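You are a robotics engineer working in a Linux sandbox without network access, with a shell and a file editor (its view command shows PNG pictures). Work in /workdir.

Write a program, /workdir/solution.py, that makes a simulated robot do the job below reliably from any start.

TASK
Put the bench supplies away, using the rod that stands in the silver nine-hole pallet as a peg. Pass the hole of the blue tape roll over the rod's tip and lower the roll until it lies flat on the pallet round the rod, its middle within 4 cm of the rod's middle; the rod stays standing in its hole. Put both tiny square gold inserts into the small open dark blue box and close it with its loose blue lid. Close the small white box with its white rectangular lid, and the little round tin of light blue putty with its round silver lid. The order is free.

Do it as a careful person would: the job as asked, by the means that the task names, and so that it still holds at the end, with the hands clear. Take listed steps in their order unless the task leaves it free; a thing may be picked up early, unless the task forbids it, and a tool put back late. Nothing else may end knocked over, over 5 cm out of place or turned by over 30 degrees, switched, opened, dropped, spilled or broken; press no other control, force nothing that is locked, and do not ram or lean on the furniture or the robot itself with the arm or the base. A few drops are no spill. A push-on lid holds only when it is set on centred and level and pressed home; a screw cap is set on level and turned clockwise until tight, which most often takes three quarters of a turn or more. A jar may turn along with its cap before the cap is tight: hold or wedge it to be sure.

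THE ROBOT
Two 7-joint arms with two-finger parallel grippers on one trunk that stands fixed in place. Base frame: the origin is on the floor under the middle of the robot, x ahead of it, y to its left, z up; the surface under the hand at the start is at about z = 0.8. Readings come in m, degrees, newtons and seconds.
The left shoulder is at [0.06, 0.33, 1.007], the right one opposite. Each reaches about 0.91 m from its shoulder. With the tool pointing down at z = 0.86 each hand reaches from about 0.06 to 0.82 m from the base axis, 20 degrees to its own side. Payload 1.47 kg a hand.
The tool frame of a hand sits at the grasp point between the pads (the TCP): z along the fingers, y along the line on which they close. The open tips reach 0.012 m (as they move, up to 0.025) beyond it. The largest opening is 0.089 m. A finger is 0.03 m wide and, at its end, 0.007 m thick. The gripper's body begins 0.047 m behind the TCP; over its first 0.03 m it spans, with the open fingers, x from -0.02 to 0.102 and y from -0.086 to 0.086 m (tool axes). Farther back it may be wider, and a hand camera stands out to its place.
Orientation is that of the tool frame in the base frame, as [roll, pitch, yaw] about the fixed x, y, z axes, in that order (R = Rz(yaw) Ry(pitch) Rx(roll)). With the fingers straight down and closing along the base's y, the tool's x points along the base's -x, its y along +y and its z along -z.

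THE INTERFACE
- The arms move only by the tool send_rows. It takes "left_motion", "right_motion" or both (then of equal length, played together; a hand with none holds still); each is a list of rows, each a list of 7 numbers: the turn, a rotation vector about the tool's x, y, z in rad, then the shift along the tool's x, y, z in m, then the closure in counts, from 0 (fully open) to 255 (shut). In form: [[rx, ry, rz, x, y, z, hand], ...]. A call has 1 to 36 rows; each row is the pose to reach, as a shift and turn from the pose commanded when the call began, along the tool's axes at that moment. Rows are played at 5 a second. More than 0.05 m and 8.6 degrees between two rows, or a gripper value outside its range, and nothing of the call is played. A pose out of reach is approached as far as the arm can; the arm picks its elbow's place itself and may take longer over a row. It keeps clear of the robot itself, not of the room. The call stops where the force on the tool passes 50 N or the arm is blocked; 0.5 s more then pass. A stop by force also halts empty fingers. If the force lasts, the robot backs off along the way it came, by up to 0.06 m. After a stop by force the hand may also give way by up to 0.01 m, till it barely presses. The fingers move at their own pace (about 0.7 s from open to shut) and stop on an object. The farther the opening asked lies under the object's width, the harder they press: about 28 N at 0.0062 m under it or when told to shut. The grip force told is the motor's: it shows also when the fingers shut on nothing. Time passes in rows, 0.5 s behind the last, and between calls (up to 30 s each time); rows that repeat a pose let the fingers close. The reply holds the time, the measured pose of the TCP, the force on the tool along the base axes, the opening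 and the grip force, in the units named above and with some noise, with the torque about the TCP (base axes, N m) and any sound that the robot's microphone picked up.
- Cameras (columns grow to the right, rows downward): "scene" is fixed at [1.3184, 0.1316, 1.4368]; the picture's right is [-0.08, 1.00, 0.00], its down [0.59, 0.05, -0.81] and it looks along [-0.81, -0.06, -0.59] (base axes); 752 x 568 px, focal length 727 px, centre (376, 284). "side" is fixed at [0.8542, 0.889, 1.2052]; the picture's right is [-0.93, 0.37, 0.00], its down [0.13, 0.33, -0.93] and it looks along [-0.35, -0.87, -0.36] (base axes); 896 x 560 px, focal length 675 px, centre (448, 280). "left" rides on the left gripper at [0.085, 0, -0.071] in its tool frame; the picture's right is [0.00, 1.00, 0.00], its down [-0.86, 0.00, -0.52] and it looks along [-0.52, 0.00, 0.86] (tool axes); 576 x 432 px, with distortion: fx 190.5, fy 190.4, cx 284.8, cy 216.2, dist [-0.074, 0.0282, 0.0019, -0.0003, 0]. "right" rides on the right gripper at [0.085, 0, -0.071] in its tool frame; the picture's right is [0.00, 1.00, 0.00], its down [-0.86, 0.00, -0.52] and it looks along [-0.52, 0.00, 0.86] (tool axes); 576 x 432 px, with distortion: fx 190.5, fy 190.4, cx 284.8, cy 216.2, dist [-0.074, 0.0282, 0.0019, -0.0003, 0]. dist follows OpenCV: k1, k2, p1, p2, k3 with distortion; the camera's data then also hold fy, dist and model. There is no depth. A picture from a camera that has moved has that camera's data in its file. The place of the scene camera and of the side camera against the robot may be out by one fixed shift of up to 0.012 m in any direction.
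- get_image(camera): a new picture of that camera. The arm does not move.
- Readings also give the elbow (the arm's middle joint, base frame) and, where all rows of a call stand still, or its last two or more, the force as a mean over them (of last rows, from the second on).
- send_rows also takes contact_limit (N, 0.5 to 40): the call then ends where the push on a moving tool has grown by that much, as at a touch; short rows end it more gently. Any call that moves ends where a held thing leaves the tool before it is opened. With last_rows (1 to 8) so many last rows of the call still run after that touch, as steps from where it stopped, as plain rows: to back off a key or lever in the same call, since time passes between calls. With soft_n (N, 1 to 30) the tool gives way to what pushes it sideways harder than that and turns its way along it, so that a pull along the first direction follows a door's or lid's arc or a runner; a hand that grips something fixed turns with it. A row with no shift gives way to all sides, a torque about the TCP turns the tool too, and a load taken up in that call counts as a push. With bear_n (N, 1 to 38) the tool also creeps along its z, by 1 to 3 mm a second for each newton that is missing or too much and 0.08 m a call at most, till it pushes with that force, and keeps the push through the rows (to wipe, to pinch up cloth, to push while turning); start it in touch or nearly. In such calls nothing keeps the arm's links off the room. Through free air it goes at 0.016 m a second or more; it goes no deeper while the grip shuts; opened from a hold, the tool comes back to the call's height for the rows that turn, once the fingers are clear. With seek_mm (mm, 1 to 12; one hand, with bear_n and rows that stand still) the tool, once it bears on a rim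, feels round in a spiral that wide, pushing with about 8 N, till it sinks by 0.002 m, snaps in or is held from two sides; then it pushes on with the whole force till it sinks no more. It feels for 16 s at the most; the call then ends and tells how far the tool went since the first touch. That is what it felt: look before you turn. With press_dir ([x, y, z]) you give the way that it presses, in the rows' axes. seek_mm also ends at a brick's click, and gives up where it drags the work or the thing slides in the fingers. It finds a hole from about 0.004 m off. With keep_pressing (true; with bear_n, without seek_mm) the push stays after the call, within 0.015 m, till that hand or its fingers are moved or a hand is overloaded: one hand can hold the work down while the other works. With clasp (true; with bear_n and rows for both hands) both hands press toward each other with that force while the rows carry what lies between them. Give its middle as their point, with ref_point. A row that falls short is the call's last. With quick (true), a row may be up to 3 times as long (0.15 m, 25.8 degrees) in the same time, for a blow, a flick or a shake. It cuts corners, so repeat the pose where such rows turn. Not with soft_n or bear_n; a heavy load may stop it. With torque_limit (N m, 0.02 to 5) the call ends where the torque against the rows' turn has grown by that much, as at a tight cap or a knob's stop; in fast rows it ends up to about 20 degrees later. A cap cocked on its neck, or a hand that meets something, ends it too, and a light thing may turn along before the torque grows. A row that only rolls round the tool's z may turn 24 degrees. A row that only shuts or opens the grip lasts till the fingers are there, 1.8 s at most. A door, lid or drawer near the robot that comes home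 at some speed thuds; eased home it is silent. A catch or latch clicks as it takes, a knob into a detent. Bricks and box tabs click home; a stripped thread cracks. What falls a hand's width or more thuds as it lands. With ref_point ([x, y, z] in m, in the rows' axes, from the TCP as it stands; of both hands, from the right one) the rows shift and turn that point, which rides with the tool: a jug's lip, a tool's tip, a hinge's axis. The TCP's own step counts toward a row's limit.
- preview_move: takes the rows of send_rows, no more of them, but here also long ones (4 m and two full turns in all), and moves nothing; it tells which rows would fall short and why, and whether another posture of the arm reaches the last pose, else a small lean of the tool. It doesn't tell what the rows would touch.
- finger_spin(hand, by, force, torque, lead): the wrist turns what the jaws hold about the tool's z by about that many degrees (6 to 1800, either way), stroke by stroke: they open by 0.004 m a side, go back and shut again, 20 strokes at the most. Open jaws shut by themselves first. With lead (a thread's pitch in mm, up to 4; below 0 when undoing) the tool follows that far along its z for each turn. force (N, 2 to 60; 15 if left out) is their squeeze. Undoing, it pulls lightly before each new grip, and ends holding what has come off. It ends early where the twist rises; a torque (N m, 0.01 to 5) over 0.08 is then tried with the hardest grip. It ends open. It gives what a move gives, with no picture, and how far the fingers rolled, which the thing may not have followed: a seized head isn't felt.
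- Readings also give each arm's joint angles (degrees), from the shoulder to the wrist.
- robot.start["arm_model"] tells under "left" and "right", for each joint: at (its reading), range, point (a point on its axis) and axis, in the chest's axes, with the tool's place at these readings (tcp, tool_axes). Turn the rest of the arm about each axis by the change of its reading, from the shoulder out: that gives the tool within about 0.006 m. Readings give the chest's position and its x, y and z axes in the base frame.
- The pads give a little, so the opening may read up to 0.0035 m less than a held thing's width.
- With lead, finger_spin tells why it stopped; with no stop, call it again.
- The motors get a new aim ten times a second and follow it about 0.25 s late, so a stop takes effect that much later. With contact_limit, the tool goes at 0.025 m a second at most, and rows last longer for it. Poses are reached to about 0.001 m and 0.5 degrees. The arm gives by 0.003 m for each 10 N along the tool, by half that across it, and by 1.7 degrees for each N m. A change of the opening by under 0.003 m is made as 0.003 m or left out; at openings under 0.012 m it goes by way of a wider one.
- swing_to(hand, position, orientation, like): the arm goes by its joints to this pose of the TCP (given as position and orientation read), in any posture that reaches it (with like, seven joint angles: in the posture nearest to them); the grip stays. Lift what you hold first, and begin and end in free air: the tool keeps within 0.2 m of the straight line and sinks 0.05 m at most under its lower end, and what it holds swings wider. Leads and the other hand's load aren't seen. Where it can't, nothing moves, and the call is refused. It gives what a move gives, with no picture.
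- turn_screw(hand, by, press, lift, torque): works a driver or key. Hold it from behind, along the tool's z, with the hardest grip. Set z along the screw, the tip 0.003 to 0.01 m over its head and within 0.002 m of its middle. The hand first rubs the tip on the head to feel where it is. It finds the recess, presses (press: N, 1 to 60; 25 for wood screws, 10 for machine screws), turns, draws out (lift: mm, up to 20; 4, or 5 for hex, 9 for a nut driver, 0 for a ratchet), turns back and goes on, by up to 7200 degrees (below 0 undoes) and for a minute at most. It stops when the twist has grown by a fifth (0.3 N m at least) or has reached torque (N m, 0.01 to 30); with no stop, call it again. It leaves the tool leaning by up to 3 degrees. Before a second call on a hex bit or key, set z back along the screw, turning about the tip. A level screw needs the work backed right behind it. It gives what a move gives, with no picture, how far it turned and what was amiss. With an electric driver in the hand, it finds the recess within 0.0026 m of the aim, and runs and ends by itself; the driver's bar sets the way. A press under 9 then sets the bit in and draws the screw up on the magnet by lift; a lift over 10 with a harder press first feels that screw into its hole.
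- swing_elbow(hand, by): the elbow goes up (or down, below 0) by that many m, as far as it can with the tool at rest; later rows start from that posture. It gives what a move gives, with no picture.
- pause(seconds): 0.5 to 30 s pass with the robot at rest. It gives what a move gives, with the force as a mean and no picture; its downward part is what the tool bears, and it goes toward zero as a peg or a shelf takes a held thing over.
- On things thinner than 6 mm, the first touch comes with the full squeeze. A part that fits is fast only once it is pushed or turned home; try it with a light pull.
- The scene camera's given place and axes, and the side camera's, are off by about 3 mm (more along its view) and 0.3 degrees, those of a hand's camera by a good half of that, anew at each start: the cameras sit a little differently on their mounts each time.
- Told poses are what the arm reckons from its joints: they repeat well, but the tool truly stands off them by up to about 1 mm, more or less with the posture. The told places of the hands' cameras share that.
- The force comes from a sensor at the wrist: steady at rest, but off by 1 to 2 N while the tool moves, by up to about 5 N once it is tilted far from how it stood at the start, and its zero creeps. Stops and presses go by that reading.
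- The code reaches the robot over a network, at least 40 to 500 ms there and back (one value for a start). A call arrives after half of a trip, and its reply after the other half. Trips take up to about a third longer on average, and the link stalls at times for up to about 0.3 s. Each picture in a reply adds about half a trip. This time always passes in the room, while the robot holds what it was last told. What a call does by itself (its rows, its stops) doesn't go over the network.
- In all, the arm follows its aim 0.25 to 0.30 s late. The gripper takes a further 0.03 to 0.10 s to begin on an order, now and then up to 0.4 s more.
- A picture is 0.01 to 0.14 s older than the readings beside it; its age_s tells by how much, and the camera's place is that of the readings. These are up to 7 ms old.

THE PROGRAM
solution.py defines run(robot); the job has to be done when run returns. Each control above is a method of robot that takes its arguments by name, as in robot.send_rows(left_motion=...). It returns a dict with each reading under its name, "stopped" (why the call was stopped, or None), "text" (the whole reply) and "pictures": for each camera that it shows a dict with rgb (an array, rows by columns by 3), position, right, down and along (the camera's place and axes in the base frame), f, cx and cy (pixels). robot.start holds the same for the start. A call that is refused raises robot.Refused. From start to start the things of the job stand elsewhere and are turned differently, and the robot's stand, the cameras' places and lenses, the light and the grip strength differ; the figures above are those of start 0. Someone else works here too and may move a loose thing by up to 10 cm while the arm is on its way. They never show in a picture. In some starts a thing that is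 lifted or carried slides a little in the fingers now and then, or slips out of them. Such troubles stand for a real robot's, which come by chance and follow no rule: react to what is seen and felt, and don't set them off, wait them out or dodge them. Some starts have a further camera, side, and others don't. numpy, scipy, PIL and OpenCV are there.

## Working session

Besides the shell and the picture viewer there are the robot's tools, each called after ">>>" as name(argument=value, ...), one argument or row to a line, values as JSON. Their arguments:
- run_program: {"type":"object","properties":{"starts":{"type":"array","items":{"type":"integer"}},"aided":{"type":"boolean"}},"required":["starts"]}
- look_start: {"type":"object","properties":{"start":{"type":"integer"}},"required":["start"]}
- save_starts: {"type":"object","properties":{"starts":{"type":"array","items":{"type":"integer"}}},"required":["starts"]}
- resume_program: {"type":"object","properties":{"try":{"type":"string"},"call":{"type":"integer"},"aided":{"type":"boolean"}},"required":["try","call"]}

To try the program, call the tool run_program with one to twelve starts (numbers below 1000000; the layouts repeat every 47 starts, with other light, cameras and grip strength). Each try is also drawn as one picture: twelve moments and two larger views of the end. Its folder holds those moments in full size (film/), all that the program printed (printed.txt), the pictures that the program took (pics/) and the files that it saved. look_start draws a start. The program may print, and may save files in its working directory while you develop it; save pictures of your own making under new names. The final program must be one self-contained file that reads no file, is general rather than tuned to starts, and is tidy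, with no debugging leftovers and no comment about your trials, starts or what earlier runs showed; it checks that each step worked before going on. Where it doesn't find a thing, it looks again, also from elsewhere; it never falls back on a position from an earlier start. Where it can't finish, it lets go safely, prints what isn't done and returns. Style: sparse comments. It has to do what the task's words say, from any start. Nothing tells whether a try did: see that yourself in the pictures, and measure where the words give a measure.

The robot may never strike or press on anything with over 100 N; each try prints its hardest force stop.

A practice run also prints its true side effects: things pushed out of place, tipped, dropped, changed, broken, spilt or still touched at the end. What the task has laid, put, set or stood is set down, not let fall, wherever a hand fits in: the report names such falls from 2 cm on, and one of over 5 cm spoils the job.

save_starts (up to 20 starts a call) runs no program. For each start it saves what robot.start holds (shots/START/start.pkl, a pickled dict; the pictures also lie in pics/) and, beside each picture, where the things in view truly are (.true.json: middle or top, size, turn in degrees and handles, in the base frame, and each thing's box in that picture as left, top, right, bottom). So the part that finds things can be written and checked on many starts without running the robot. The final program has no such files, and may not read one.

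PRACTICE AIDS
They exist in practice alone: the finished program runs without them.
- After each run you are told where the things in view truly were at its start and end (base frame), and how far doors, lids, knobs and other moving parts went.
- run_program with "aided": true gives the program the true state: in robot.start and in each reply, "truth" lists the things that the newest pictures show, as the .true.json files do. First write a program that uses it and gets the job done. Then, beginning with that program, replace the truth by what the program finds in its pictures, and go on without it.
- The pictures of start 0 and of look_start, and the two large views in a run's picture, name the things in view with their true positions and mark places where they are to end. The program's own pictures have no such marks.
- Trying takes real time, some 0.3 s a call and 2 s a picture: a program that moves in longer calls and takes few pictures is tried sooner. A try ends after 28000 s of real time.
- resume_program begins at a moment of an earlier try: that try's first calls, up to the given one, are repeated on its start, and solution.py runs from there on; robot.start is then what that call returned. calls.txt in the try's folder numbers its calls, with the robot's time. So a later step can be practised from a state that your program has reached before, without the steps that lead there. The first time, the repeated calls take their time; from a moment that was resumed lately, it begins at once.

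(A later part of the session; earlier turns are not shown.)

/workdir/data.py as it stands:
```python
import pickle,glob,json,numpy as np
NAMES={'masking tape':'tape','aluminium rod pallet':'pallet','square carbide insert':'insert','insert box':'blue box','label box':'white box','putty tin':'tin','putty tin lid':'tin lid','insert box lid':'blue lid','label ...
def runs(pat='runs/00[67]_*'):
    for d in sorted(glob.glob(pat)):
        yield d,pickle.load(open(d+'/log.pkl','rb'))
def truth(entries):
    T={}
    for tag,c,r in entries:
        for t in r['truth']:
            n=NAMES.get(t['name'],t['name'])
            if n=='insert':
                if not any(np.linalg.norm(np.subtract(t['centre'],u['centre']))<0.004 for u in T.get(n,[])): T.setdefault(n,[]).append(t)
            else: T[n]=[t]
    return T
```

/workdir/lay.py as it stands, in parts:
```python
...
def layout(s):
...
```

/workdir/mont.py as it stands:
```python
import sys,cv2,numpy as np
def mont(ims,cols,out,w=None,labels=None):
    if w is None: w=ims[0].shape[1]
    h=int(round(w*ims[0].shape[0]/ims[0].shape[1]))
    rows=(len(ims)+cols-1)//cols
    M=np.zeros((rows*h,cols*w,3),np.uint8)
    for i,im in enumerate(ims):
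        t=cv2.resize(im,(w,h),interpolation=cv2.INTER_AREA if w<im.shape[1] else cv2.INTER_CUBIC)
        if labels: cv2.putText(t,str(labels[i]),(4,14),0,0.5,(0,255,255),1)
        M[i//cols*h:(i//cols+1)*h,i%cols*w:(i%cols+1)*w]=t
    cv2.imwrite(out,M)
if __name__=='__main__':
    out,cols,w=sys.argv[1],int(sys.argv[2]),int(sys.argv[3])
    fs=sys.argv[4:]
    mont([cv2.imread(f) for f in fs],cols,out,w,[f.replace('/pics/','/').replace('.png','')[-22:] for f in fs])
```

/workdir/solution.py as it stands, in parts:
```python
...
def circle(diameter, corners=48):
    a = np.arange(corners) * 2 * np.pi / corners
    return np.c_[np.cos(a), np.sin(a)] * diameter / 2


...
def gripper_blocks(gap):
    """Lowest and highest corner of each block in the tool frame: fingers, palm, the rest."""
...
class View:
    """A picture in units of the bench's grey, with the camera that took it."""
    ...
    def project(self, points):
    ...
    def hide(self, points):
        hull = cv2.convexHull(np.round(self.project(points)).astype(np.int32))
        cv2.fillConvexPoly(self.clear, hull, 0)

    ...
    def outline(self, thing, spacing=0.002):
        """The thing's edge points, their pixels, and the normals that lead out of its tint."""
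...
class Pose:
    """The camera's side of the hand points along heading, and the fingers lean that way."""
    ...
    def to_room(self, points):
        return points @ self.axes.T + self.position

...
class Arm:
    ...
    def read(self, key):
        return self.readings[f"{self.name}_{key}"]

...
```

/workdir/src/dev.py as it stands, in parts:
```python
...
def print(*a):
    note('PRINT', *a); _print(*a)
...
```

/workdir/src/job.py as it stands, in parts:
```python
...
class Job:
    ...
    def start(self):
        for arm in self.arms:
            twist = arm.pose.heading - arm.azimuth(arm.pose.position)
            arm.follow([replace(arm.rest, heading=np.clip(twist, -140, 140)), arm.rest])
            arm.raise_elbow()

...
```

```bash
cd /workdir && cut -c1-230 runs/008_start0/notes.txt; echo; cut -c1-230 runs/008_start8/notes.txt | grep -v "first touch"
```

```text
  3   8.1   >> swing_elbow {}  {'right hand out of reach, approached as far as the arm can': 'row 1'}
  6  15.4   >> swing_elbow {}  {'left hand out of reach, approached as far as the arm can': 'row 1'}
 26  43.6   >> swing_elbow {}  {'right hand out of reach, approached as far as the arm can': 'row 1'}
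 44  71.1 survey pallet 0.76 4mm; tape roll 1.00 1mm; white box 0.85 3mm; blue box 0.97 0mm; putty tin 1.00 1mm; white lid 1.00 1mm; blue lid 1.00 0mm; tin lid 0.85 0mm; first insert 1.00 1mm; second insert 1.00 0mm; rod 0.00 1mm 
 47  88.5 grasp white lid left [.4702 .2027 .8267 -89.8 .0000] .0350 [.0000 -.0000 .0207]
 52  96.5   >> send_rows {} stopped in row 11 (left hand): the force on the tool changed by as much as was asked; the commanded pose now lies on the row's line, as far along as t {'stopped in row 11 (left hand)': "the force on the
 52  96.5 touch .0002
 54  99.1 gap .0344 mount [.0006 -.0006 -.0014 .0012 -.0021 .0012]
 57 104.8 place white box [.6022 .2126 .8706 4.1 .2181] held [.0001 .0004 .0206] .9957
 57 104.8    err load [.0003 .0004 -.0007] box [.0005 .0002 .0000] tilt 0 .2959
 60 112.0   >> send_rows {} stopped in row 17 (left hand): the force on the tool changed by as much as was asked; the commanded pose now lies on the row's line, as far along as t {'stopped in row 17 (left hand)': "the force on the
 60 112.0 lid True sunk .0095 off [.0007 -.0001 -.0095 .1542 -.1181] None
 61 113.9   >> send_rows {'bear_n': 12}  {'heard': 'snap'}
 61 113.9 home True .0108
 66 120.7 grasp first insert left [.6922 .2775 .8254 24.8 .0000] .0127 [.0000 -.0000 .0230]
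 71 128.6   >> send_rows {} stopped in row 8 (left hand): the force on the tool changed by as much as was asked; the commanded pose now lies on the row's line, as far along as th {'stopped in row 8 (left hand)': "the force on the 
 71 128.6 touch .0002
 73 131.1 gap .0128 mount [.0007 -.0004 -.0016 .0019 -.0028 .0013]
 76 135.2 place blue box [.6285 .2806 .8718 -15.2 .0000] held [-.0008 .0005 .0230] 1.000
 76 135.2    err load [.0000 -.0001 -.0000] box [-.0005 .0002 -.0007] tilt 1 .1242
 78 139.0 insert False -.0003 [.6276 .2807 .8485]
 83 145.8 grasp second insert left [.8260 .3730 .8294 -5.2 24.0] .0127 [-.0118 -.0000 .0242]
 88 153.4   >> send_rows {} stopped in row 8 (left hand): the force on the tool changed by as much as was asked; the commanded pose now lies on the row's line, as far along as th {'stopped in row 8 (left hand)': "the force on the 
 88 153.4 touch .0000
 90 155.7 gap .0128 mount [.0007 -.0005 -.0015 .0015 -.0024 .0011]
 93 160.5 place blue box [.6391 .2772 .8715 -15.6 .0000] held [-.0119 .0000 .0242] .5238
 93 160.5    err load [-.0001 .0001 -.0017] box [-.0005 .0003 -.0009] tilt 1 24.1
 95 164.2 insert False .0003 [.6273 .2813 .8476]
100 172.0 grasp blue lid left [.4706 .3335 .8266 90.2 .0000] .0350 [.0000 -.0000 .0207]
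105 179.9   >> send_rows {} stopped in row 11 (left hand): the force on the tool changed by as much as was asked; the commanded pose now lies on the row's line, as far along as t {'stopped in row 11 (left hand)': "the force on the
105 179.9 touch .0003
107 182.5 gap .0347 mount [.0002 -.0007 -.0012 .0016 -.0011 .0012]
110 188.3 place blue box [.6275 .2810 .8726 -15.4 .0288] held [.0003 .0005 .0209] .9763
110 188.3    err load [-.0002 .0004 -.0003] box [-.0005 .0003 -.0008] tilt 1 .2890
113 193.6   >> send_rows {} stopped in row 7 (left hand): the force on the tool changed by as much as was asked; the commanded pose now lies on the row's line, as far along as th {'stopped in row 7 (left hand)': "the force on the 
113 193.6 lid True sunk -.0006 off [.0003 .0005 .0006 -.0358 -.1288] snap
113 193.6 home False -.0006
117 197.8 place blue box [.6274 .2810 .8726 -15.2 .0627] held [.0006 .0004 .0210] .9683
117 197.8    err load [.0001 .0009 -.0001] box [-.0002 .0004 -.0009] tilt 1 .5185
120 203.0   >> send_rows {} stopped in row 7 (left hand): the force on the tool changed by as much as was asked; the commanded pose now lies on the row's line, as far along as th {'stopped in row 7 (left hand)': "the force on the 
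120 203.0 lid True sunk -.0006 off [.0002 .0002 .0006 .3500 .1373] snap
120 203.0 home False -.0006
124 207.2 place blue box [.6275 .2808 .8726 -15.2 .0584] held [.0002 .0004 .0211] .9708
124 207.2    err load [-.0004 .0005 -.0005] box [-.0005 .0002 -.0010] tilt 1 .1734
127 214.3   >> send_rows {} stopped in row 17 (left hand): the force on the tool changed by as much as was asked; the commanded pose now lies on the row's line, as far along as t {'stopped in row 17 (left hand)': "the force on the
127 214.3 lid True sunk .0081 off [.0004 .0004 -.0081 .3866 .2416] snap
128 216.2   >> send_rows {'bear_n': 12}  {'heard': 'snap'}
128 216.2 home True .0092
133 224.1 grasp tin lid left [.4703 .0732 .8236 -40.0 .0000] .0460 [.0000 -.0000 .0206]
138 232.0   >> send_rows {} stopped in row 10 (left hand): the force on the tool changed by as much as was asked; the commanded pose now lies on the row's line, as far along as t {'stopped in row 10 (left hand)': "the force on the
138 232.0 touch .0003
140 234.6 gap .0448 mount [.0026 -.0003 -.0020 -.0008 -.0078 .0015]
143 238.2 place putty tin [.5459 .1163 .8349 -40.0 -.0152] held [-.0003 .0016 .0206] .7413
143 238.2    err load [-.0010 -.0008 .0002] box [.0002 -.0008 -.0004] tilt 1 .2308
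146 244.2   >> send_rows {} stopped in row 11 (left hand): the force on the tool changed by as much as was asked; the commanded pose now lies on the row's line, as far along as t {'stopped in row 11 (left hand)': "the force on the
146 244.2 lid True sunk .0036 off [.0007 -.0002 -.0036 .0000 -.1848] snap
147 246.1   >> send_rows {'bear_n': 12}  {'heard': 'snap'}
147 246.1 home True .0053
152 256.7   >> swing_elbow {}  {'left hand out of reach, approached as far as the arm can': 'row 1'}
155 261.7 grasp tape roll right [.7938 -.2023 .8340 20.0 24.0] .0208 [-.0043 -.0455 .0216]
160 270.2   >> send_rows {} stopped in row 12 (right hand): the force on the tool changed by as much as was asked; the commanded pose now lies on the row's line, as far along as  {'stopped in row 12 (right hand)': "the force on th
160 270.2 touch .0001
162 272.8 gap .0211 mount [.0016 .0013 -.0033 .0050 -.0007 .0013]
165 278.1 place pallet [.5957 -.1292 .9015 20.0 23.9] held [-.0036 -.0459 .0218] .8176
165 278.1    err load [.0005 .0009 .0001] box [-.0022 .0023 .0021] tilt 0 .2490
168 286.4   >> send_rows {} stopped in row 11 (right hand): the force on the tool changed by as much as was asked; the commanded pose now lies on the row's line, as far along as  {'stopped in row 11 (right hand)': "the force on th
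168 286.4 tape True -.0027
172 295.1   >> swing_elbow {}  {'right hand out of reach, approached as far as the arm can': 'row 1'}
172 295.1 end cpu 22.7 elbow -.3522

  2   6.1   >> send_rows {}  {'the right forearm leant on something, up to 17 N': ''}
  3   7.5   >> swing_elbow {}  {'right hand out of reach, approached as far as the arm can': 'row 1', 'the right forearm leant on something, up to 20 N': ''}
  6  14.8   >> swing_elbow {}  {'left hand out of reach, approached as far as the arm can': 'row 1'}
 26  42.8   >> swing_elbow {}  {'right hand out of reach, approached as far as the arm can': 'row 1'}
 44  68.4 survey pallet 0.81 8mm; tape roll 1.00 0mm; white box 0.97 0mm; blue box 0.99 0mm; putty tin 1.00 1mm; white lid 0.99 1mm; blue lid 1.00 1mm; tin lid 0.89 1mm; first insert 1.00 0mm; second insert 1.00 1mm; rod 0.00 3mm 
 47  86.4 grasp white lid left [.4198 .0874 .8237 .0758 .0000] .0570 [.0000 -.0000 .0178]
 52  94.7   >> send_rows {} stopped in row 12 (left hand): the force on the tool changed by as much as was asked; the commanded pose now lies on the row's line, as far along as t {'stopped in row 12 (left hand)': "the force on the
 52  94.7 touch -.0001
 54  97.7 gap .0567 mount [.0006 .0000 .0019 -.0009 -.0003 -.0018]
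 57 102.2 place white box [.6513 .1275 .8677 -49.1 .0604] held [-.0003 .0001 .0181] .9898
 57 102.2    err load [-.0008 -.0006 -.0009] box [.0003 -.0002 -.0003] tilt 0 .2039
 60 107.7   >> send_rows {} stopped in row 10 (left hand): the force on the tool changed by as much as was asked; the commanded pose now lies on the row's line, as far along as t {'stopped in row 10 (left hand)': "the force on the
 60 107.7 lid True sunk .0010 off [.0010 -.0002 -.0010 .3279 .0396] None
 60 107.7 home False .0010
 64 111.8 place white box [.6516 .1274 .8679 -49.1 .0946] held [-.0006 .0002 .0182] 1.000
 64 111.8    err load [-.0016 -.0002 -.0010] box [.0002 -.0002 -.0003] tilt 0 .0054
 67 117.5   >> send_rows {} stopped in row 10 (left hand): the force on the tool changed by as much as was asked; the commanded pose now lies on the row's line, as far along as t {'stopped in row 10 (left hand)': "the force on the
 67 117.5 lid True sunk .0012 off [.0003 -.0003 -.0012 -.0235 .0054] None
 67 117.5 home False .0012
 71 121.4 place white box [.6516 .1276 .8679 -48.6 .1028] held [-.0004 .0001 .0182] 1.000
 71 121.4    err load [-.0016 -.0000 -.0018] box [.0004 .0001 -.0003] tilt 0 .2849
 74 126.8   >> send_rows {} stopped in row 8 (left hand): the force on the tool changed by as much as was asked; the commanded pose now lies on the row's line, as far along as th {'stopped in row 8 (left hand)': "the force on the 
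 74 126.8 lid True sunk .0010 off [.0006 .0001 -.0010 -.1049 .1972] None
 74 126.8 home False .0010
 78 130.7 place white box [.6515 .1278 .8680 -48.8 .1427] held [-.0002 .0005 .0184] 1.000
 78 130.7    err load [-.0010 -.0003 -.0012] box [.0003 -.0003 -.0004] tilt 0 .3570
 81 136.4   >> send_rows {} stopped in row 10 (left hand): the force on the tool changed by as much as was asked; the commanded pose now lies on the row's line, as far along as t {'stopped in row 10 (left hand)': "the force on the
 81 136.4 lid True sunk .0012 off [.0003 -.0004 -.0012 .1276 .0573] None
 81 136.4 home False .0012
 82 138.1 PRINT white lid TROUBLE the white lid does not go on
 87 144.5 grasp first insert left [.6385 .2032 .8286 -24.9 16.0] .0127 [-.0099 -.0000 .0244]
 92 152.4   >> send_rows {} stopped in row 8 (left hand): the force on the tool changed by as much as was asked; the commanded pose now lies on the row's line, as far along as th {'stopped in row 8 (left hand)': "the force on the 
 92 152.4 touch -.0002
 94 154.8 gap .0127 mount [.0006 .0001 .0020 -.0006 -.0006 -.0017]
 97 159.7 place blue box [.4651 .3181 .8707 -9.3 16.0] held [-.0109 .0003 .0244] .8191
 97 159.7    err load [-.0003 -.0001 -.0005] box [-.0005 -.0007 -.0005] tilt 0 .4263
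 99 163.3 insert False .0004 [.4616 .3187 .8447]
104 170.6 grasp second insert left [.7210 .2653 .8273 -47.4 8.0] .0127 [-.0045 -.0000 .0245]
109 178.4   >> send_rows {} stopped in row 9 (left hand): the force on the tool changed by as much as was asked; the commanded pose now lies on the row's line, as far along as th {'stopped in row 9 (left hand)': "the force on the 
109 178.4 touch -.0004
111 180.9 gap .0127 mount [.0005 -.0001 .0018 -.0013 -.0002 -.0015]
114 186.2 place blue box [.4644 .3185 .8709 -9.4 8.0] held [-.0063 .0005 .0245] .9948
114 186.2    err load [.0002 -.0000 -.0004] box [-.0003 -.0007 -.0006] tilt 1 .2315
116 189.8 insert False -.0002 [.4614 .3177 .8456]
121 195.7 grasp blue lid left [.4187 .2175 .8263 .0591 8.0] .0510 [-.0017 -.0000 .0207]
126 203.8   >> send_rows {} stopped in row 11 (left hand): the force on the tool changed by as much as was asked; the commanded pose now lies on the row's line, as far along as t {'stopped in row 11 (left hand)': "the force on the
126 203.8 touch .0005
128 206.9 gap .0507 mount [.0004 -.0000 .0021 -.0006 -.0001 -.0012]
131 210.9 place blue box [.4599 .3192 .8727 -9.4 7.9] held [-.0011 .0003 .0210] .9988
131 210.9    err load [.0001 -.0007 -.0003] box [-.0003 -.0005 -.0008] tilt 1 .3481
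134 216.2   >> send_rows {} stopped in row 8 (left hand): the force on the tool changed by as much as was asked; the commanded pose now lies on the row's line, as far along as th {'stopped in row 8 (left hand)': "the force on the 
134 216.2 lid True sunk -.0014 off [.0006 .0002 .0014 .0402 .0863] None
134 216.2 home False -.0014
138 220.1 place blue box [.4601 .3194 .8729 -9.4 7.8] held [-.0011 .0004 .0213] 1.000
138 220.1    err load [.0006 .0001 -.0002] box [-.0001 -.0004 -.0009] tilt 1 .1290
141 225.2   >> send_rows {} stopped in row 7 (left hand): the force on the tool changed by as much as was asked; the commanded pose now lies on the row's line, as far along as th {'stopped in row 7 (left hand)': "the force on the 
141 225.2 lid True sunk -.0009 off [.0005 .0004 .0009 .0514 .0826] None
141 225.2 home False -.0009
145 229.1 place blue box [.4606 .3194 .8730 -9.3 7.7] held [-.0017 .0004 .0214] 1.000
145 229.1    err load [.0002 -.0001 -.0006] box [-.0002 -.0002 -.0010] tilt 0 .1610
148 235.8   >> send_rows {} stopped in row 15 (left hand): the force on the tool changed by as much as was asked; the commanded pose now lies on the row's line, as far along as t {'stopped in row 15 (left hand)': "the force on the
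148 235.8 lid True sunk .0079 off [.0005 .0005 -.0079 -.0588 -.2269] None
149 237.7   >> send_rows {'bear_n': 12}  {'heard': 'snap'}
149 237.7 home True .0093
154 246.2 grasp tin lid left [.4198 -.0421 .8235 -40.0 .0000] .0460 [.0000 -.0000 .0206]
159 253.9   >> send_rows {} stopped in row 9 (left hand): the force on the tool changed by as much as was asked; the commanded pose now lies on the row's line, as far along as th {'stopped in row 9 (left hand)': "the force on the 
159 253.9 touch .0002
161 256.4 gap .0439 mount [.0009 -.0004 .0020 -.0017 -.0014 -.0019]
164 261.1 place putty tin [.4803 .1878 .8350 -20.0 -.0411] held [.0001 .0005 .0208] .7261
164 261.1    err load [-.0006 -.0004 .0002] box [.0005 -.0006 -.0005] tilt 1 .1081
167 266.2   >> send_rows {} stopped in row 7 (left hand): the force on the tool changed by as much as was asked; the commanded pose now lies on the row's line, as far along as th {'stopped in row 7 (left hand)': "the force on the 
167 266.2 lid True sunk -.0004 off [-.0004 .0010 .0004 .0000 .0411] snap
167 266.2 home False -.0004
171 270.1 place putty tin [.4801 .1880 .8351 -20.0 -.0797] held [.0003 .0007 .0209] .7340
171 270.1    err load [-.0004 -.0003 .0001] box [.0003 -.0006 -.0005] tilt 1 .1279
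174 275.2   >> send_rows {} stopped in row 8 (left hand): the force on the tool changed by as much as was asked; the commanded pose now lies on the row's line, as far along as th {'stopped in row 8 (left hand)': "the force on the 
174 275.2 lid True sunk -.0003 off [.0002 -.0000 .0003 .0000 .0797] snap
174 275.2 home False -.0003
178 279.1 place putty tin [.4801 .1880 .8352 -20.0 -.1179] held [.0002 .0006 .0210] .7390
178 279.1    err load [-.0002 -.0003 -.0001] box [.0003 -.0006 -.0005] tilt 1 .1016
181 284.4   >> send_rows {} stopped in row 8 (left hand): the force on the tool changed by as much as was asked; the commanded pose now lies on the row's line, as far along as th {'stopped in row 8 (left hand)': "the force on the 
181 284.4 lid True sunk .0002 off [.0002 .0000 -.0002 .0000 .0179] snap
181 284.4 home False .0002
185 288.3 place putty tin [.4807 .1876 .8353 -20.0 -.1303] held [-.0005 .0004 .0211] .7401
185 288.3    err load [-.0003 -.0000 -.0004] box [.0003 -.0006 -.0005] tilt 1 .0303
188 293.7   >> send_rows {} stopped in row 9 (left hand): the force on the tool changed by as much as was asked; the commanded pose now lies on the row's line, as far along as th {'stopped in row 9 (left hand)': "the force on the 
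188 293.7 lid True sunk .0003 off [.0000 -.0001 -.0003 .0000 .0303] snap
188 293.7 home False .0003
189 295.4 PRINT tin lid TROUBLE the tin lid does not go on
193 301.9   >> swing_elbow {}  {'left hand out of reach, approached as far as the arm can': 'row 1'}
196 307.1 grasp tape roll right [.6747 -.1814 .8350 20.0 24.0] .0208 [-.0043 .0455 .0216]
201 316.9   >> send_rows {} stopped in row 14 (right hand): the force on the tool changed by as much as was asked; the commanded pose now lies on the row's line, as far along as  {'stopped in row 14 (right hand)': "the force on th
201 316.9 touch -.0011
203 319.6 gap .0213 mount [-.0013 .0010 -.0014 .0044 .0010 -.0027]
206 325.1 place pallet [.4126 -.1901 .9068 -40.0 23.0] held [-.0045 .0442 .0249] .6361
206 325.1    err load [-.0005 .0013 .0011] box [.0036 .0039 .0041] tilt 4 1.036
209 333.0   >> send_rows {} stopped in row 9 (right hand): the force on the tool changed by as much as was asked; the commanded pose now lies on the row's line, as far along as t {'stopped in row 9 (right hand)': "the force on the
209 333.0 tape True -.0020
212 340.0   >> send_rows {} stopped in row 6 (right hand): the arm was blocked (forearm on something outside); the commanded pose is now the measured one {'the right forearm leant on something, up to 87 N': '', 'hardest press of b
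212 340.0 PRINT Traceback (most recent call last):
  File "solution.py", line 1145, in run
    _run(_Robot(robot))
    ~~~~^^^^^^^^^^^^^^^
  File "solution.py", line 1089, in run
    job.rest(arm)
    ~~~~~~~~^^^^^
  File "solution.py", line 815, in rest
    self.route(arm, arm.rest)
    ~~~~~~~~~~^^^^^^^^^^^^^^^
  File "solution.py", line 811, in route
    arm.move(goal)
    ~~~~~~~~^^^^^^
  File "solution.py", line 628, in move
    self.follow([pose], step)
    ~~~~~~~~~~~^^^^^^^^^^^^^^
  File "solution.py", line 625, in follow
    raise Trouble(f"the {self.name} arm did not get there")
<run_path>.Trouble: the right arm did not get there

212 340.0 end cpu 22.4 elbow -.4990
```

View /workdir/runs/008_start0/film.png

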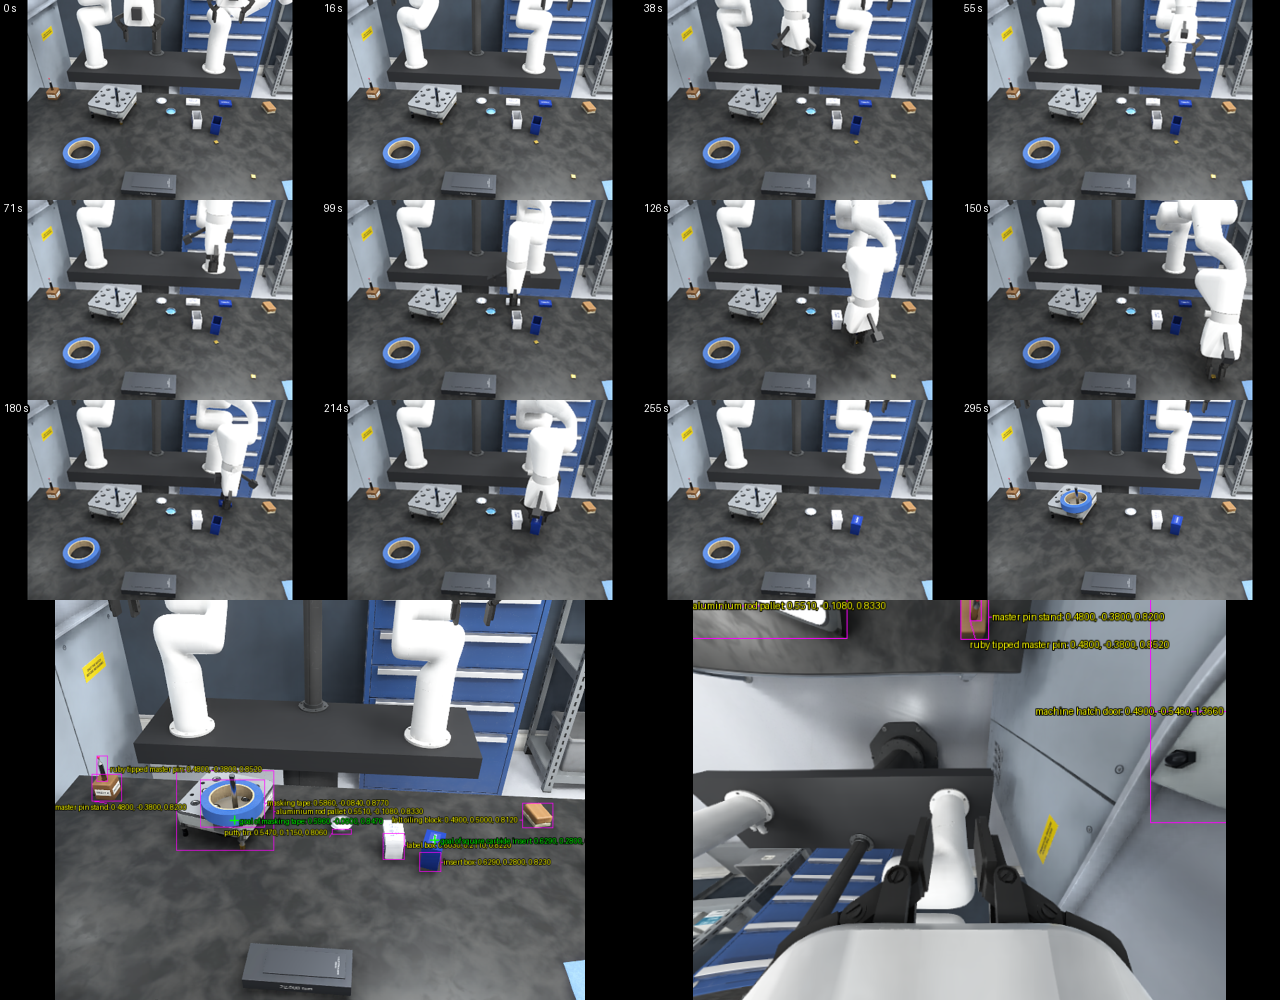

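```bash
cd /workdir && python3 - <<'E'
import pickle,numpy as np
from lay import layout
import json,glob
np.set_printoptions(precision=2,suppress=True,linewidth=200)
for s in range(0,31):
    st=pickle.load(open(f'shots/{s}/start.pkl','rb'))
    T=layout(s); w=T['blue lid'][0]['centre'][0] if 'blue lid' in T else 0
    f=T.get('felt oiling block',[{'centre':[0,0]}])[0]['centre']
    print(s,'wall %.2f'%(f[1]-1.046),np.array(st['right_position']),np.round(st['right_joint angles']).astype(int),np.array(st['right_elbow']),np.round(st['left_joint angles']).astype(int)[[0,2,4,6]])
for n,c,r in pickle.load(open('runs/008_start8/looks.pkl','rb')):
    if c=='right': print(n,np.array(r['right_position']),np.round(r['right_joint angles']),np.array(r['right_elbow']))
E
```

```text
0 wall -0.55 [ 0.46 -0.    1.07] [  28    8   12   90   -2   82 -140] [ 0.14 -0.28  1.29] [  81  -38  -34 -132]
1 wall -0.60 [ 0.39 -0.07  1.1 ] [  38  -12    0  107    0   85 -141] [ 0.05 -0.33  1.3 ] [  76  -42  -22 -141]
2 wall -0.60 [ 0.37 -0.12  1.09] [  56  -20  -18  116   -6   84 -140] [ 0.04 -0.39  1.3 ] [  78  -44  -25 -139]
3 wall -0.55 [ 0.45 -0.43  1.17] [-56 -15  33  96   8  96 158] [ 0.07 -0.29  1.3 ] [-67  26  13 137]
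4 wall -0.60 [ 0.46 -0.06  1.12] [  29    2    5   90    0   88 -145] [ 0.11 -0.3   1.3 ] [  83  -46  -29 -135]
5 wall -0.60 [ 0.32 -0.47  1.17] [-57 -34  17 111  10 101 140] [ 0.01 -0.22  1.28] [-65  47   6 160]
6 wall -1.05 [ 0.36 -0.15  1.14] [  57  -24  -19  110   -8   92 -141] [ 0.04 -0.4   1.29] [  62  -23   -9 -139]
7 wall -0.60 [ 0.31 -0.48  1.16] [-50 -33  12 113   7  99 141] [-0.01 -0.23  1.28] [  64  -35  -25 -144]
8 wall -0.60 [ 0.32 -0.47  1.21] [-15 -29  -9 103  -4 105 156] [-0.04 -0.31  1.29] [  68  -36  -22 -144]
9 wall -0.60 [ 0.46 -0.03  1.1 ] [  27    6   11   88   -1   86 -142] [ 0.13 -0.28  1.29] [-65  46  20 157]
10 wall -1.11 [ 0.37 -0.4   1.12] [-55 -36  28 119  16  93 150] [ 0.   -0.21  1.27] [  28   13   -2 -139]
11 wall -1.05 [ 0.37 -0.13  1.14] [  56  -20  -18  108   -6   92 -141] [ 0.04 -0.38  1.3 ] [  79  -30  -21 -130]
12 wall -0.60 [ 0.39 -0.04  1.1 ] [  35   -8    5  104    1   84 -140] [ 0.07 -0.32  1.3 ] [  60  -23  -14 -139]
13 wall -0.60 [ 0.37 -0.12  1.09] [  56  -20  -18  116   -6   83 -140] [ 0.04 -0.38  1.3 ] [  76  -32  -16 -134]
14 wall -0.60 [ 0.38 -0.09  1.14] [  42  -13   -5  102   -1   91 -142] [ 0.05 -0.34  1.3 ] [-85  59  23 149]
15 wall -0.60 [ 0.37 -0.12  1.14] [  55  -18  -17  106   -5   92 -141] [ 0.05 -0.38  1.3 ] [  64  -24  -13 -138]
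16 wall -0.55 [ 0.46 -0.05  1.1 ] [  29    3    7   91    0   86 -144] [ 0.12 -0.29  1.3 ] [-34  20   9 163]
17 wall -0.65 [ 0.37 -0.14  1.11] [  58  -23  -20  115   -8   88 -140] [ 0.04 -0.4   1.3 ] [  82  -44  -31 -134]
18 wall -0.65 [ 0.43 -0.16  1.06] [  83  -23  -49  115  -17   81 -140] [ 0.09 -0.42  1.29] [  38  -14   -4 -155]
19 wall -0.60 [ 0.39 -0.05  1.13] [  36   -8    4  100    1   89 -140] [ 0.07 -0.32  1.31] [  56  -30  -20 -150]
20 wall -0.60 [ 0.31 -0.48  1.17] [-19 -32  -7 112  -4 100 154] [-0.05 -0.3   1.28] [  81  -46  -33 -144]
21 wall -0.60 [ 0.38 -0.09  1.17] [  47  -13   -8   97   -2   96 -142] [ 0.06 -0.34  1.3 ] [  63  -24  -15 -138]
22 wall -0.60 [ 0.39 -0.04  1.06] [  37   -8    4  110    0   78 -139] [ 0.07 -0.32  1.3 ] [-62  44  15 158]
23 wall -0.65 [ 0.4  -0.54  1.17] [-58 -13  22  97   5  95 144] [ 0.07 -0.3   1.3 ] [  67  -26  -16 -136]
24 wall -0.55 [ 0.38 -0.11  1.14] [  50  -16  -12  105   -3   91 -142] [ 0.05 -0.36  1.3 ] [  58  -32  -19 -148]
25 wall -0.55 [ 0.39 -0.04  1.07] [  36   -7    5  108    1   79 -139] [ 0.07 -0.32  1.3 ] [-66  36  17 144]
26 wall -0.65 [ 0.3  -0.5   1.12] [-55 -36  12 123   7  92 136] [-0.01 -0.22  1.27] [  72  -42  -17 -143]
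27 wall -0.55 [ 0.39 -0.04  1.08] [  38   -7    3  107    0   81 -139] [ 0.07 -0.32  1.3 ] [  61  -30  -23 -147]
28 wall -0.55 [0.46 0.03 1.07] [  35   12    7   85   -2   83 -137] [ 0.15 -0.26  1.28] [-40  21   8 158]
29 wall -0.65 [ 0.36 -0.15  1.15] [  57  -24  -19  108   -8   94 -141] [ 0.03 -0.4   1.3 ] [  64  -24  -14 -138]
30 wall -1.11 [ 0.41 -0.44  1.13] [-55 -24  29 110  11  92 152] [ 0.04 -0.25  1.29] [  41    4    0 -135]
10 [ 0.28 -0.35  1.14] [ 20. -49. -12. 126. -10. 102.  10.] [-0.11 -0.41  1.24]
15 [ 0.5  -0.2   0.98] [ 30. -16. -13. 138.  -6.  38.   5.] [ 0.04 -0.35  1.3 ]
18 [ 0.69 -0.15  0.98] [ 26.  23. -13.  92.   7.  46.  -5.] [ 0.21 -0.27  1.26]
21 [ 0.56 -0.12  1.  ] [ 24.  14.  -1.  94.   0.  73. -78.] [ 0.17 -0.28  1.28]
24 [0.48 0.02 1.  ] [44. 14. -4. 94.  1. 72. 77.] [ 0.15 -0.25  1.28]
196 [ 0.68 -0.18  0.88] [ 24.  23. -12. 110.  17.  24. -19.] [ 0.21 -0.27  1.26]
200 [ 0.67 -0.18  0.84] [ 24.  28. -11. 112.  22.  18. -23.] [ 0.23 -0.26  1.24]
206 [ 0.39 -0.17  1.  ] [ 52. -25. -12. 139. -32.  66.  95.] [ 0.02 -0.4   1.29]
```

```bash
cd /workdir && cat > rt.py <<'E'
import sys,pickle,json,glob,os
exec(open('solution.py').read().split('# ---- development only')[0])
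def note(*a): pass
from mont import mont
from data import NAMES
np.set_printoptions(precision=1,suppress=True,linewidth=200)
def picture(d,n,c):
    f=f'{d}/pics/{n:03d}_{c}'; j=json.load(open(f+'.json'))
    p={k:np.array(v) if isinstance(v,list) else v for k,v in j.items()}; p['rgb']=cv2.imread(f+'.png')[:,:,::-1].copy(); return p
def rpose(r,c):
    o=r[c+'_orientation']; return Pose(np.array(r[c+'_position']),o[2],-o[1],o[0])
def looks(d): return pickle.load(open(d+'/looks.pkl','rb'))
def view(d,n,c,r,mount=None,mask=True):
    if c in('scene','side'): return View(picture(d,n,c))
    v=View(picture(d,n,c),np.zeros(6) if mount is None else mount)
    for b in gripper_blocks(r[c+'_finger_gap'])[:9*mask]: v.hide(rpose(r,c).to_room(np.array(list(product(*b.T)))))
    return v
def draw(v,things,scale=1,box=None,at=None):
    im=v.picture['rgb'][:,:,::-1].copy()
    im=cv2.resize(im,None,fx=scale,fy=scale,interpolation=cv2.INTER_CUBIC)
    for t in things:
        _,px,n=v.outline(t)
        for a,b in zip(px,n):
            if abs(a).max()<2000: cv2.circle(im,tuple(int(x) for x in (a+.5)*scale),1,(0,255,0),-1)
    if box is not None: im=cv2.getRectSubPix(im,(box*scale,box*scale),tuple(float(x) for x in ((v.project(things[0].middle) if at is None else np.array(at))+.5)*scale))
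    return im
if __name__=='__main__':
    d=glob.glob('runs/'+sys.argv[1])[0]; a,b=int(sys.argv[2]),int(sys.argv[3])
    L=[x for x in looks(d) if a<=x[0]<=b][:12]; crop=len(sys.argv)>4
    ims=[picture(d,n,c)['rgb'][:,:,::-1] for n,c,r in L]
    mont([i[90:300,148:428] if crop else i for i in ims],min(len(L),4 if crop else 3),'v/a.png',400 if crop else 520,[x[0] for x in L])
E
python3 - <<'E'
from rt import *
ims=[]
for d,ns in (('runs/008_start0',(133,137,143)),('runs/008_start8',(154,158,164))):
    for n,c,r in looks(d):
        if n in ns: ims.append(draw(view(d,n,c,r),[],4,130,(288,195)))
mont(ims,3,'v/a.png',520)
E
```

```text
Traceback (most recent call last):
  File "<stdin>", line 5, in <module>
  File "/workdir/rt.py", line 15, in view
    v=View(picture(d,n,c),np.zeros(6) if mount is None else mount)
           ~~~~~~~^^^^^^^
  File "/workdir/rt.py", line 8, in picture
    f=f'{d}/pics/{n:03d}_{c}'; j=json.load(open(f+'.json'))
                                           ~~~~^^^^^^^^^^^
FileNotFoundError: [Errno 2] No such file or directory: 'runs/008_start0/pics/133_left.json'
```

View /workdir/v/a.png

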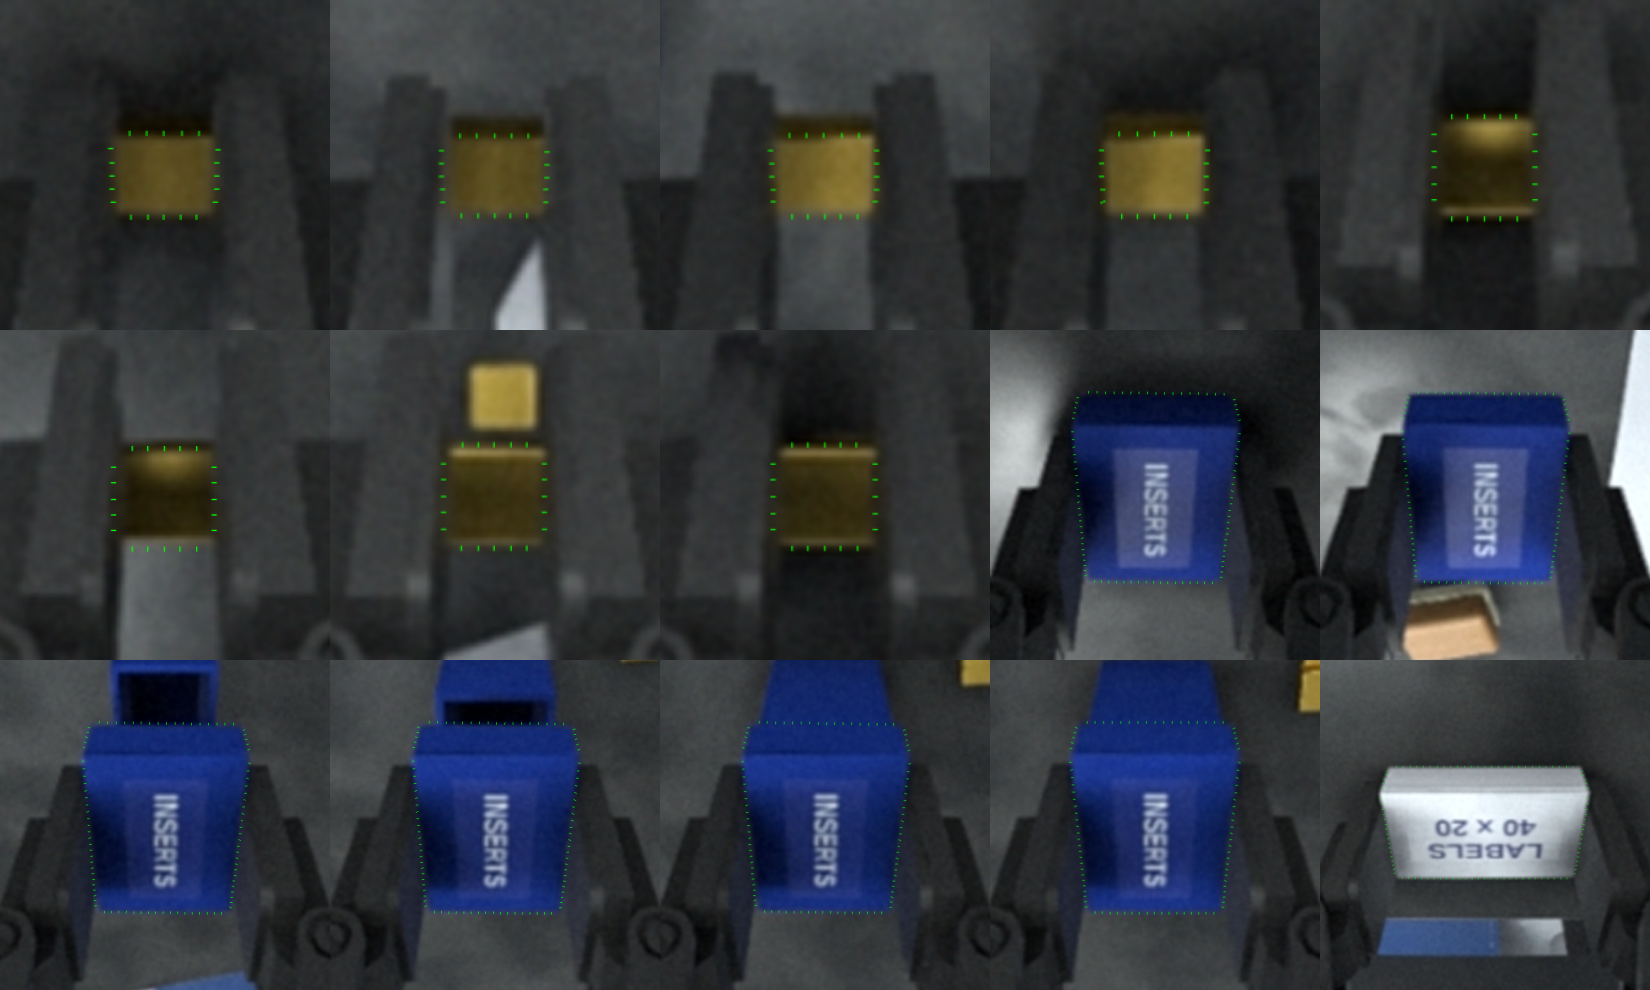

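```bash
cd /workdir && ls runs/008_start0/pics | grep png | tr '\n' ' '; python3 -c "
import pickle; print([x[0] for x in pickle.load(open('runs/008_start0/looks.pkl','rb'))])"
```

```text
000_left.png 000_right.png 000_scene.png 000_side.png 009_scene.png 010_side.png 012_right.png 014_left.png 018_right.png 021_right.png 025_right.png 029_right.png 036_left.png 039_left.png 043_left.png 047_left.png 051_left.png 055_left.png 059_left.png 064_left.png 072_left.png 083_left.png 088_left.png 095_left.png 103_left.png 108_left.png 115_left.png 123_left.png 127_left.png 134_left.png 142_left.png 150_left.png 160_left.png 165_left.png 171_left.png 185_right.png 189_right.png 196_right.png [7, 8, 10, 12, 15, 18, 21, 24, 29, 32, 35, 38, 41, 44, 47, 51, 57, 66, 70, 76, 83, 87, 93, 100, 104, 110, 117, 124, 133, 137, 143, 155, 159, 165]
```

```bash
cd /workdir && python3 - <<'E'
s=open('rt.py').read()
s=s.replace("f=f'{d}/pics/{n:03d}_{c}';","f=[x for x in sorted(glob.glob(d+'/pics/*.png')) if '/000_' not in x][[x[0] for x in looks(d)].index(n)][:-4];")
open('rt.py','w').write(s)
E
python3 - <<'E'
from rt import *
ims=[]
for d,ns in (('runs/008_start0',(133,137,143)),('runs/008_start8',(154,158,164))):
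    for n,c,r in looks(d):
        if n in ns: ims.append(draw(view(d,n,c,r),[],4,130,(288,195)))
mont(ims,3,'v/a.png',420)
E
```

```text
(no output)
```

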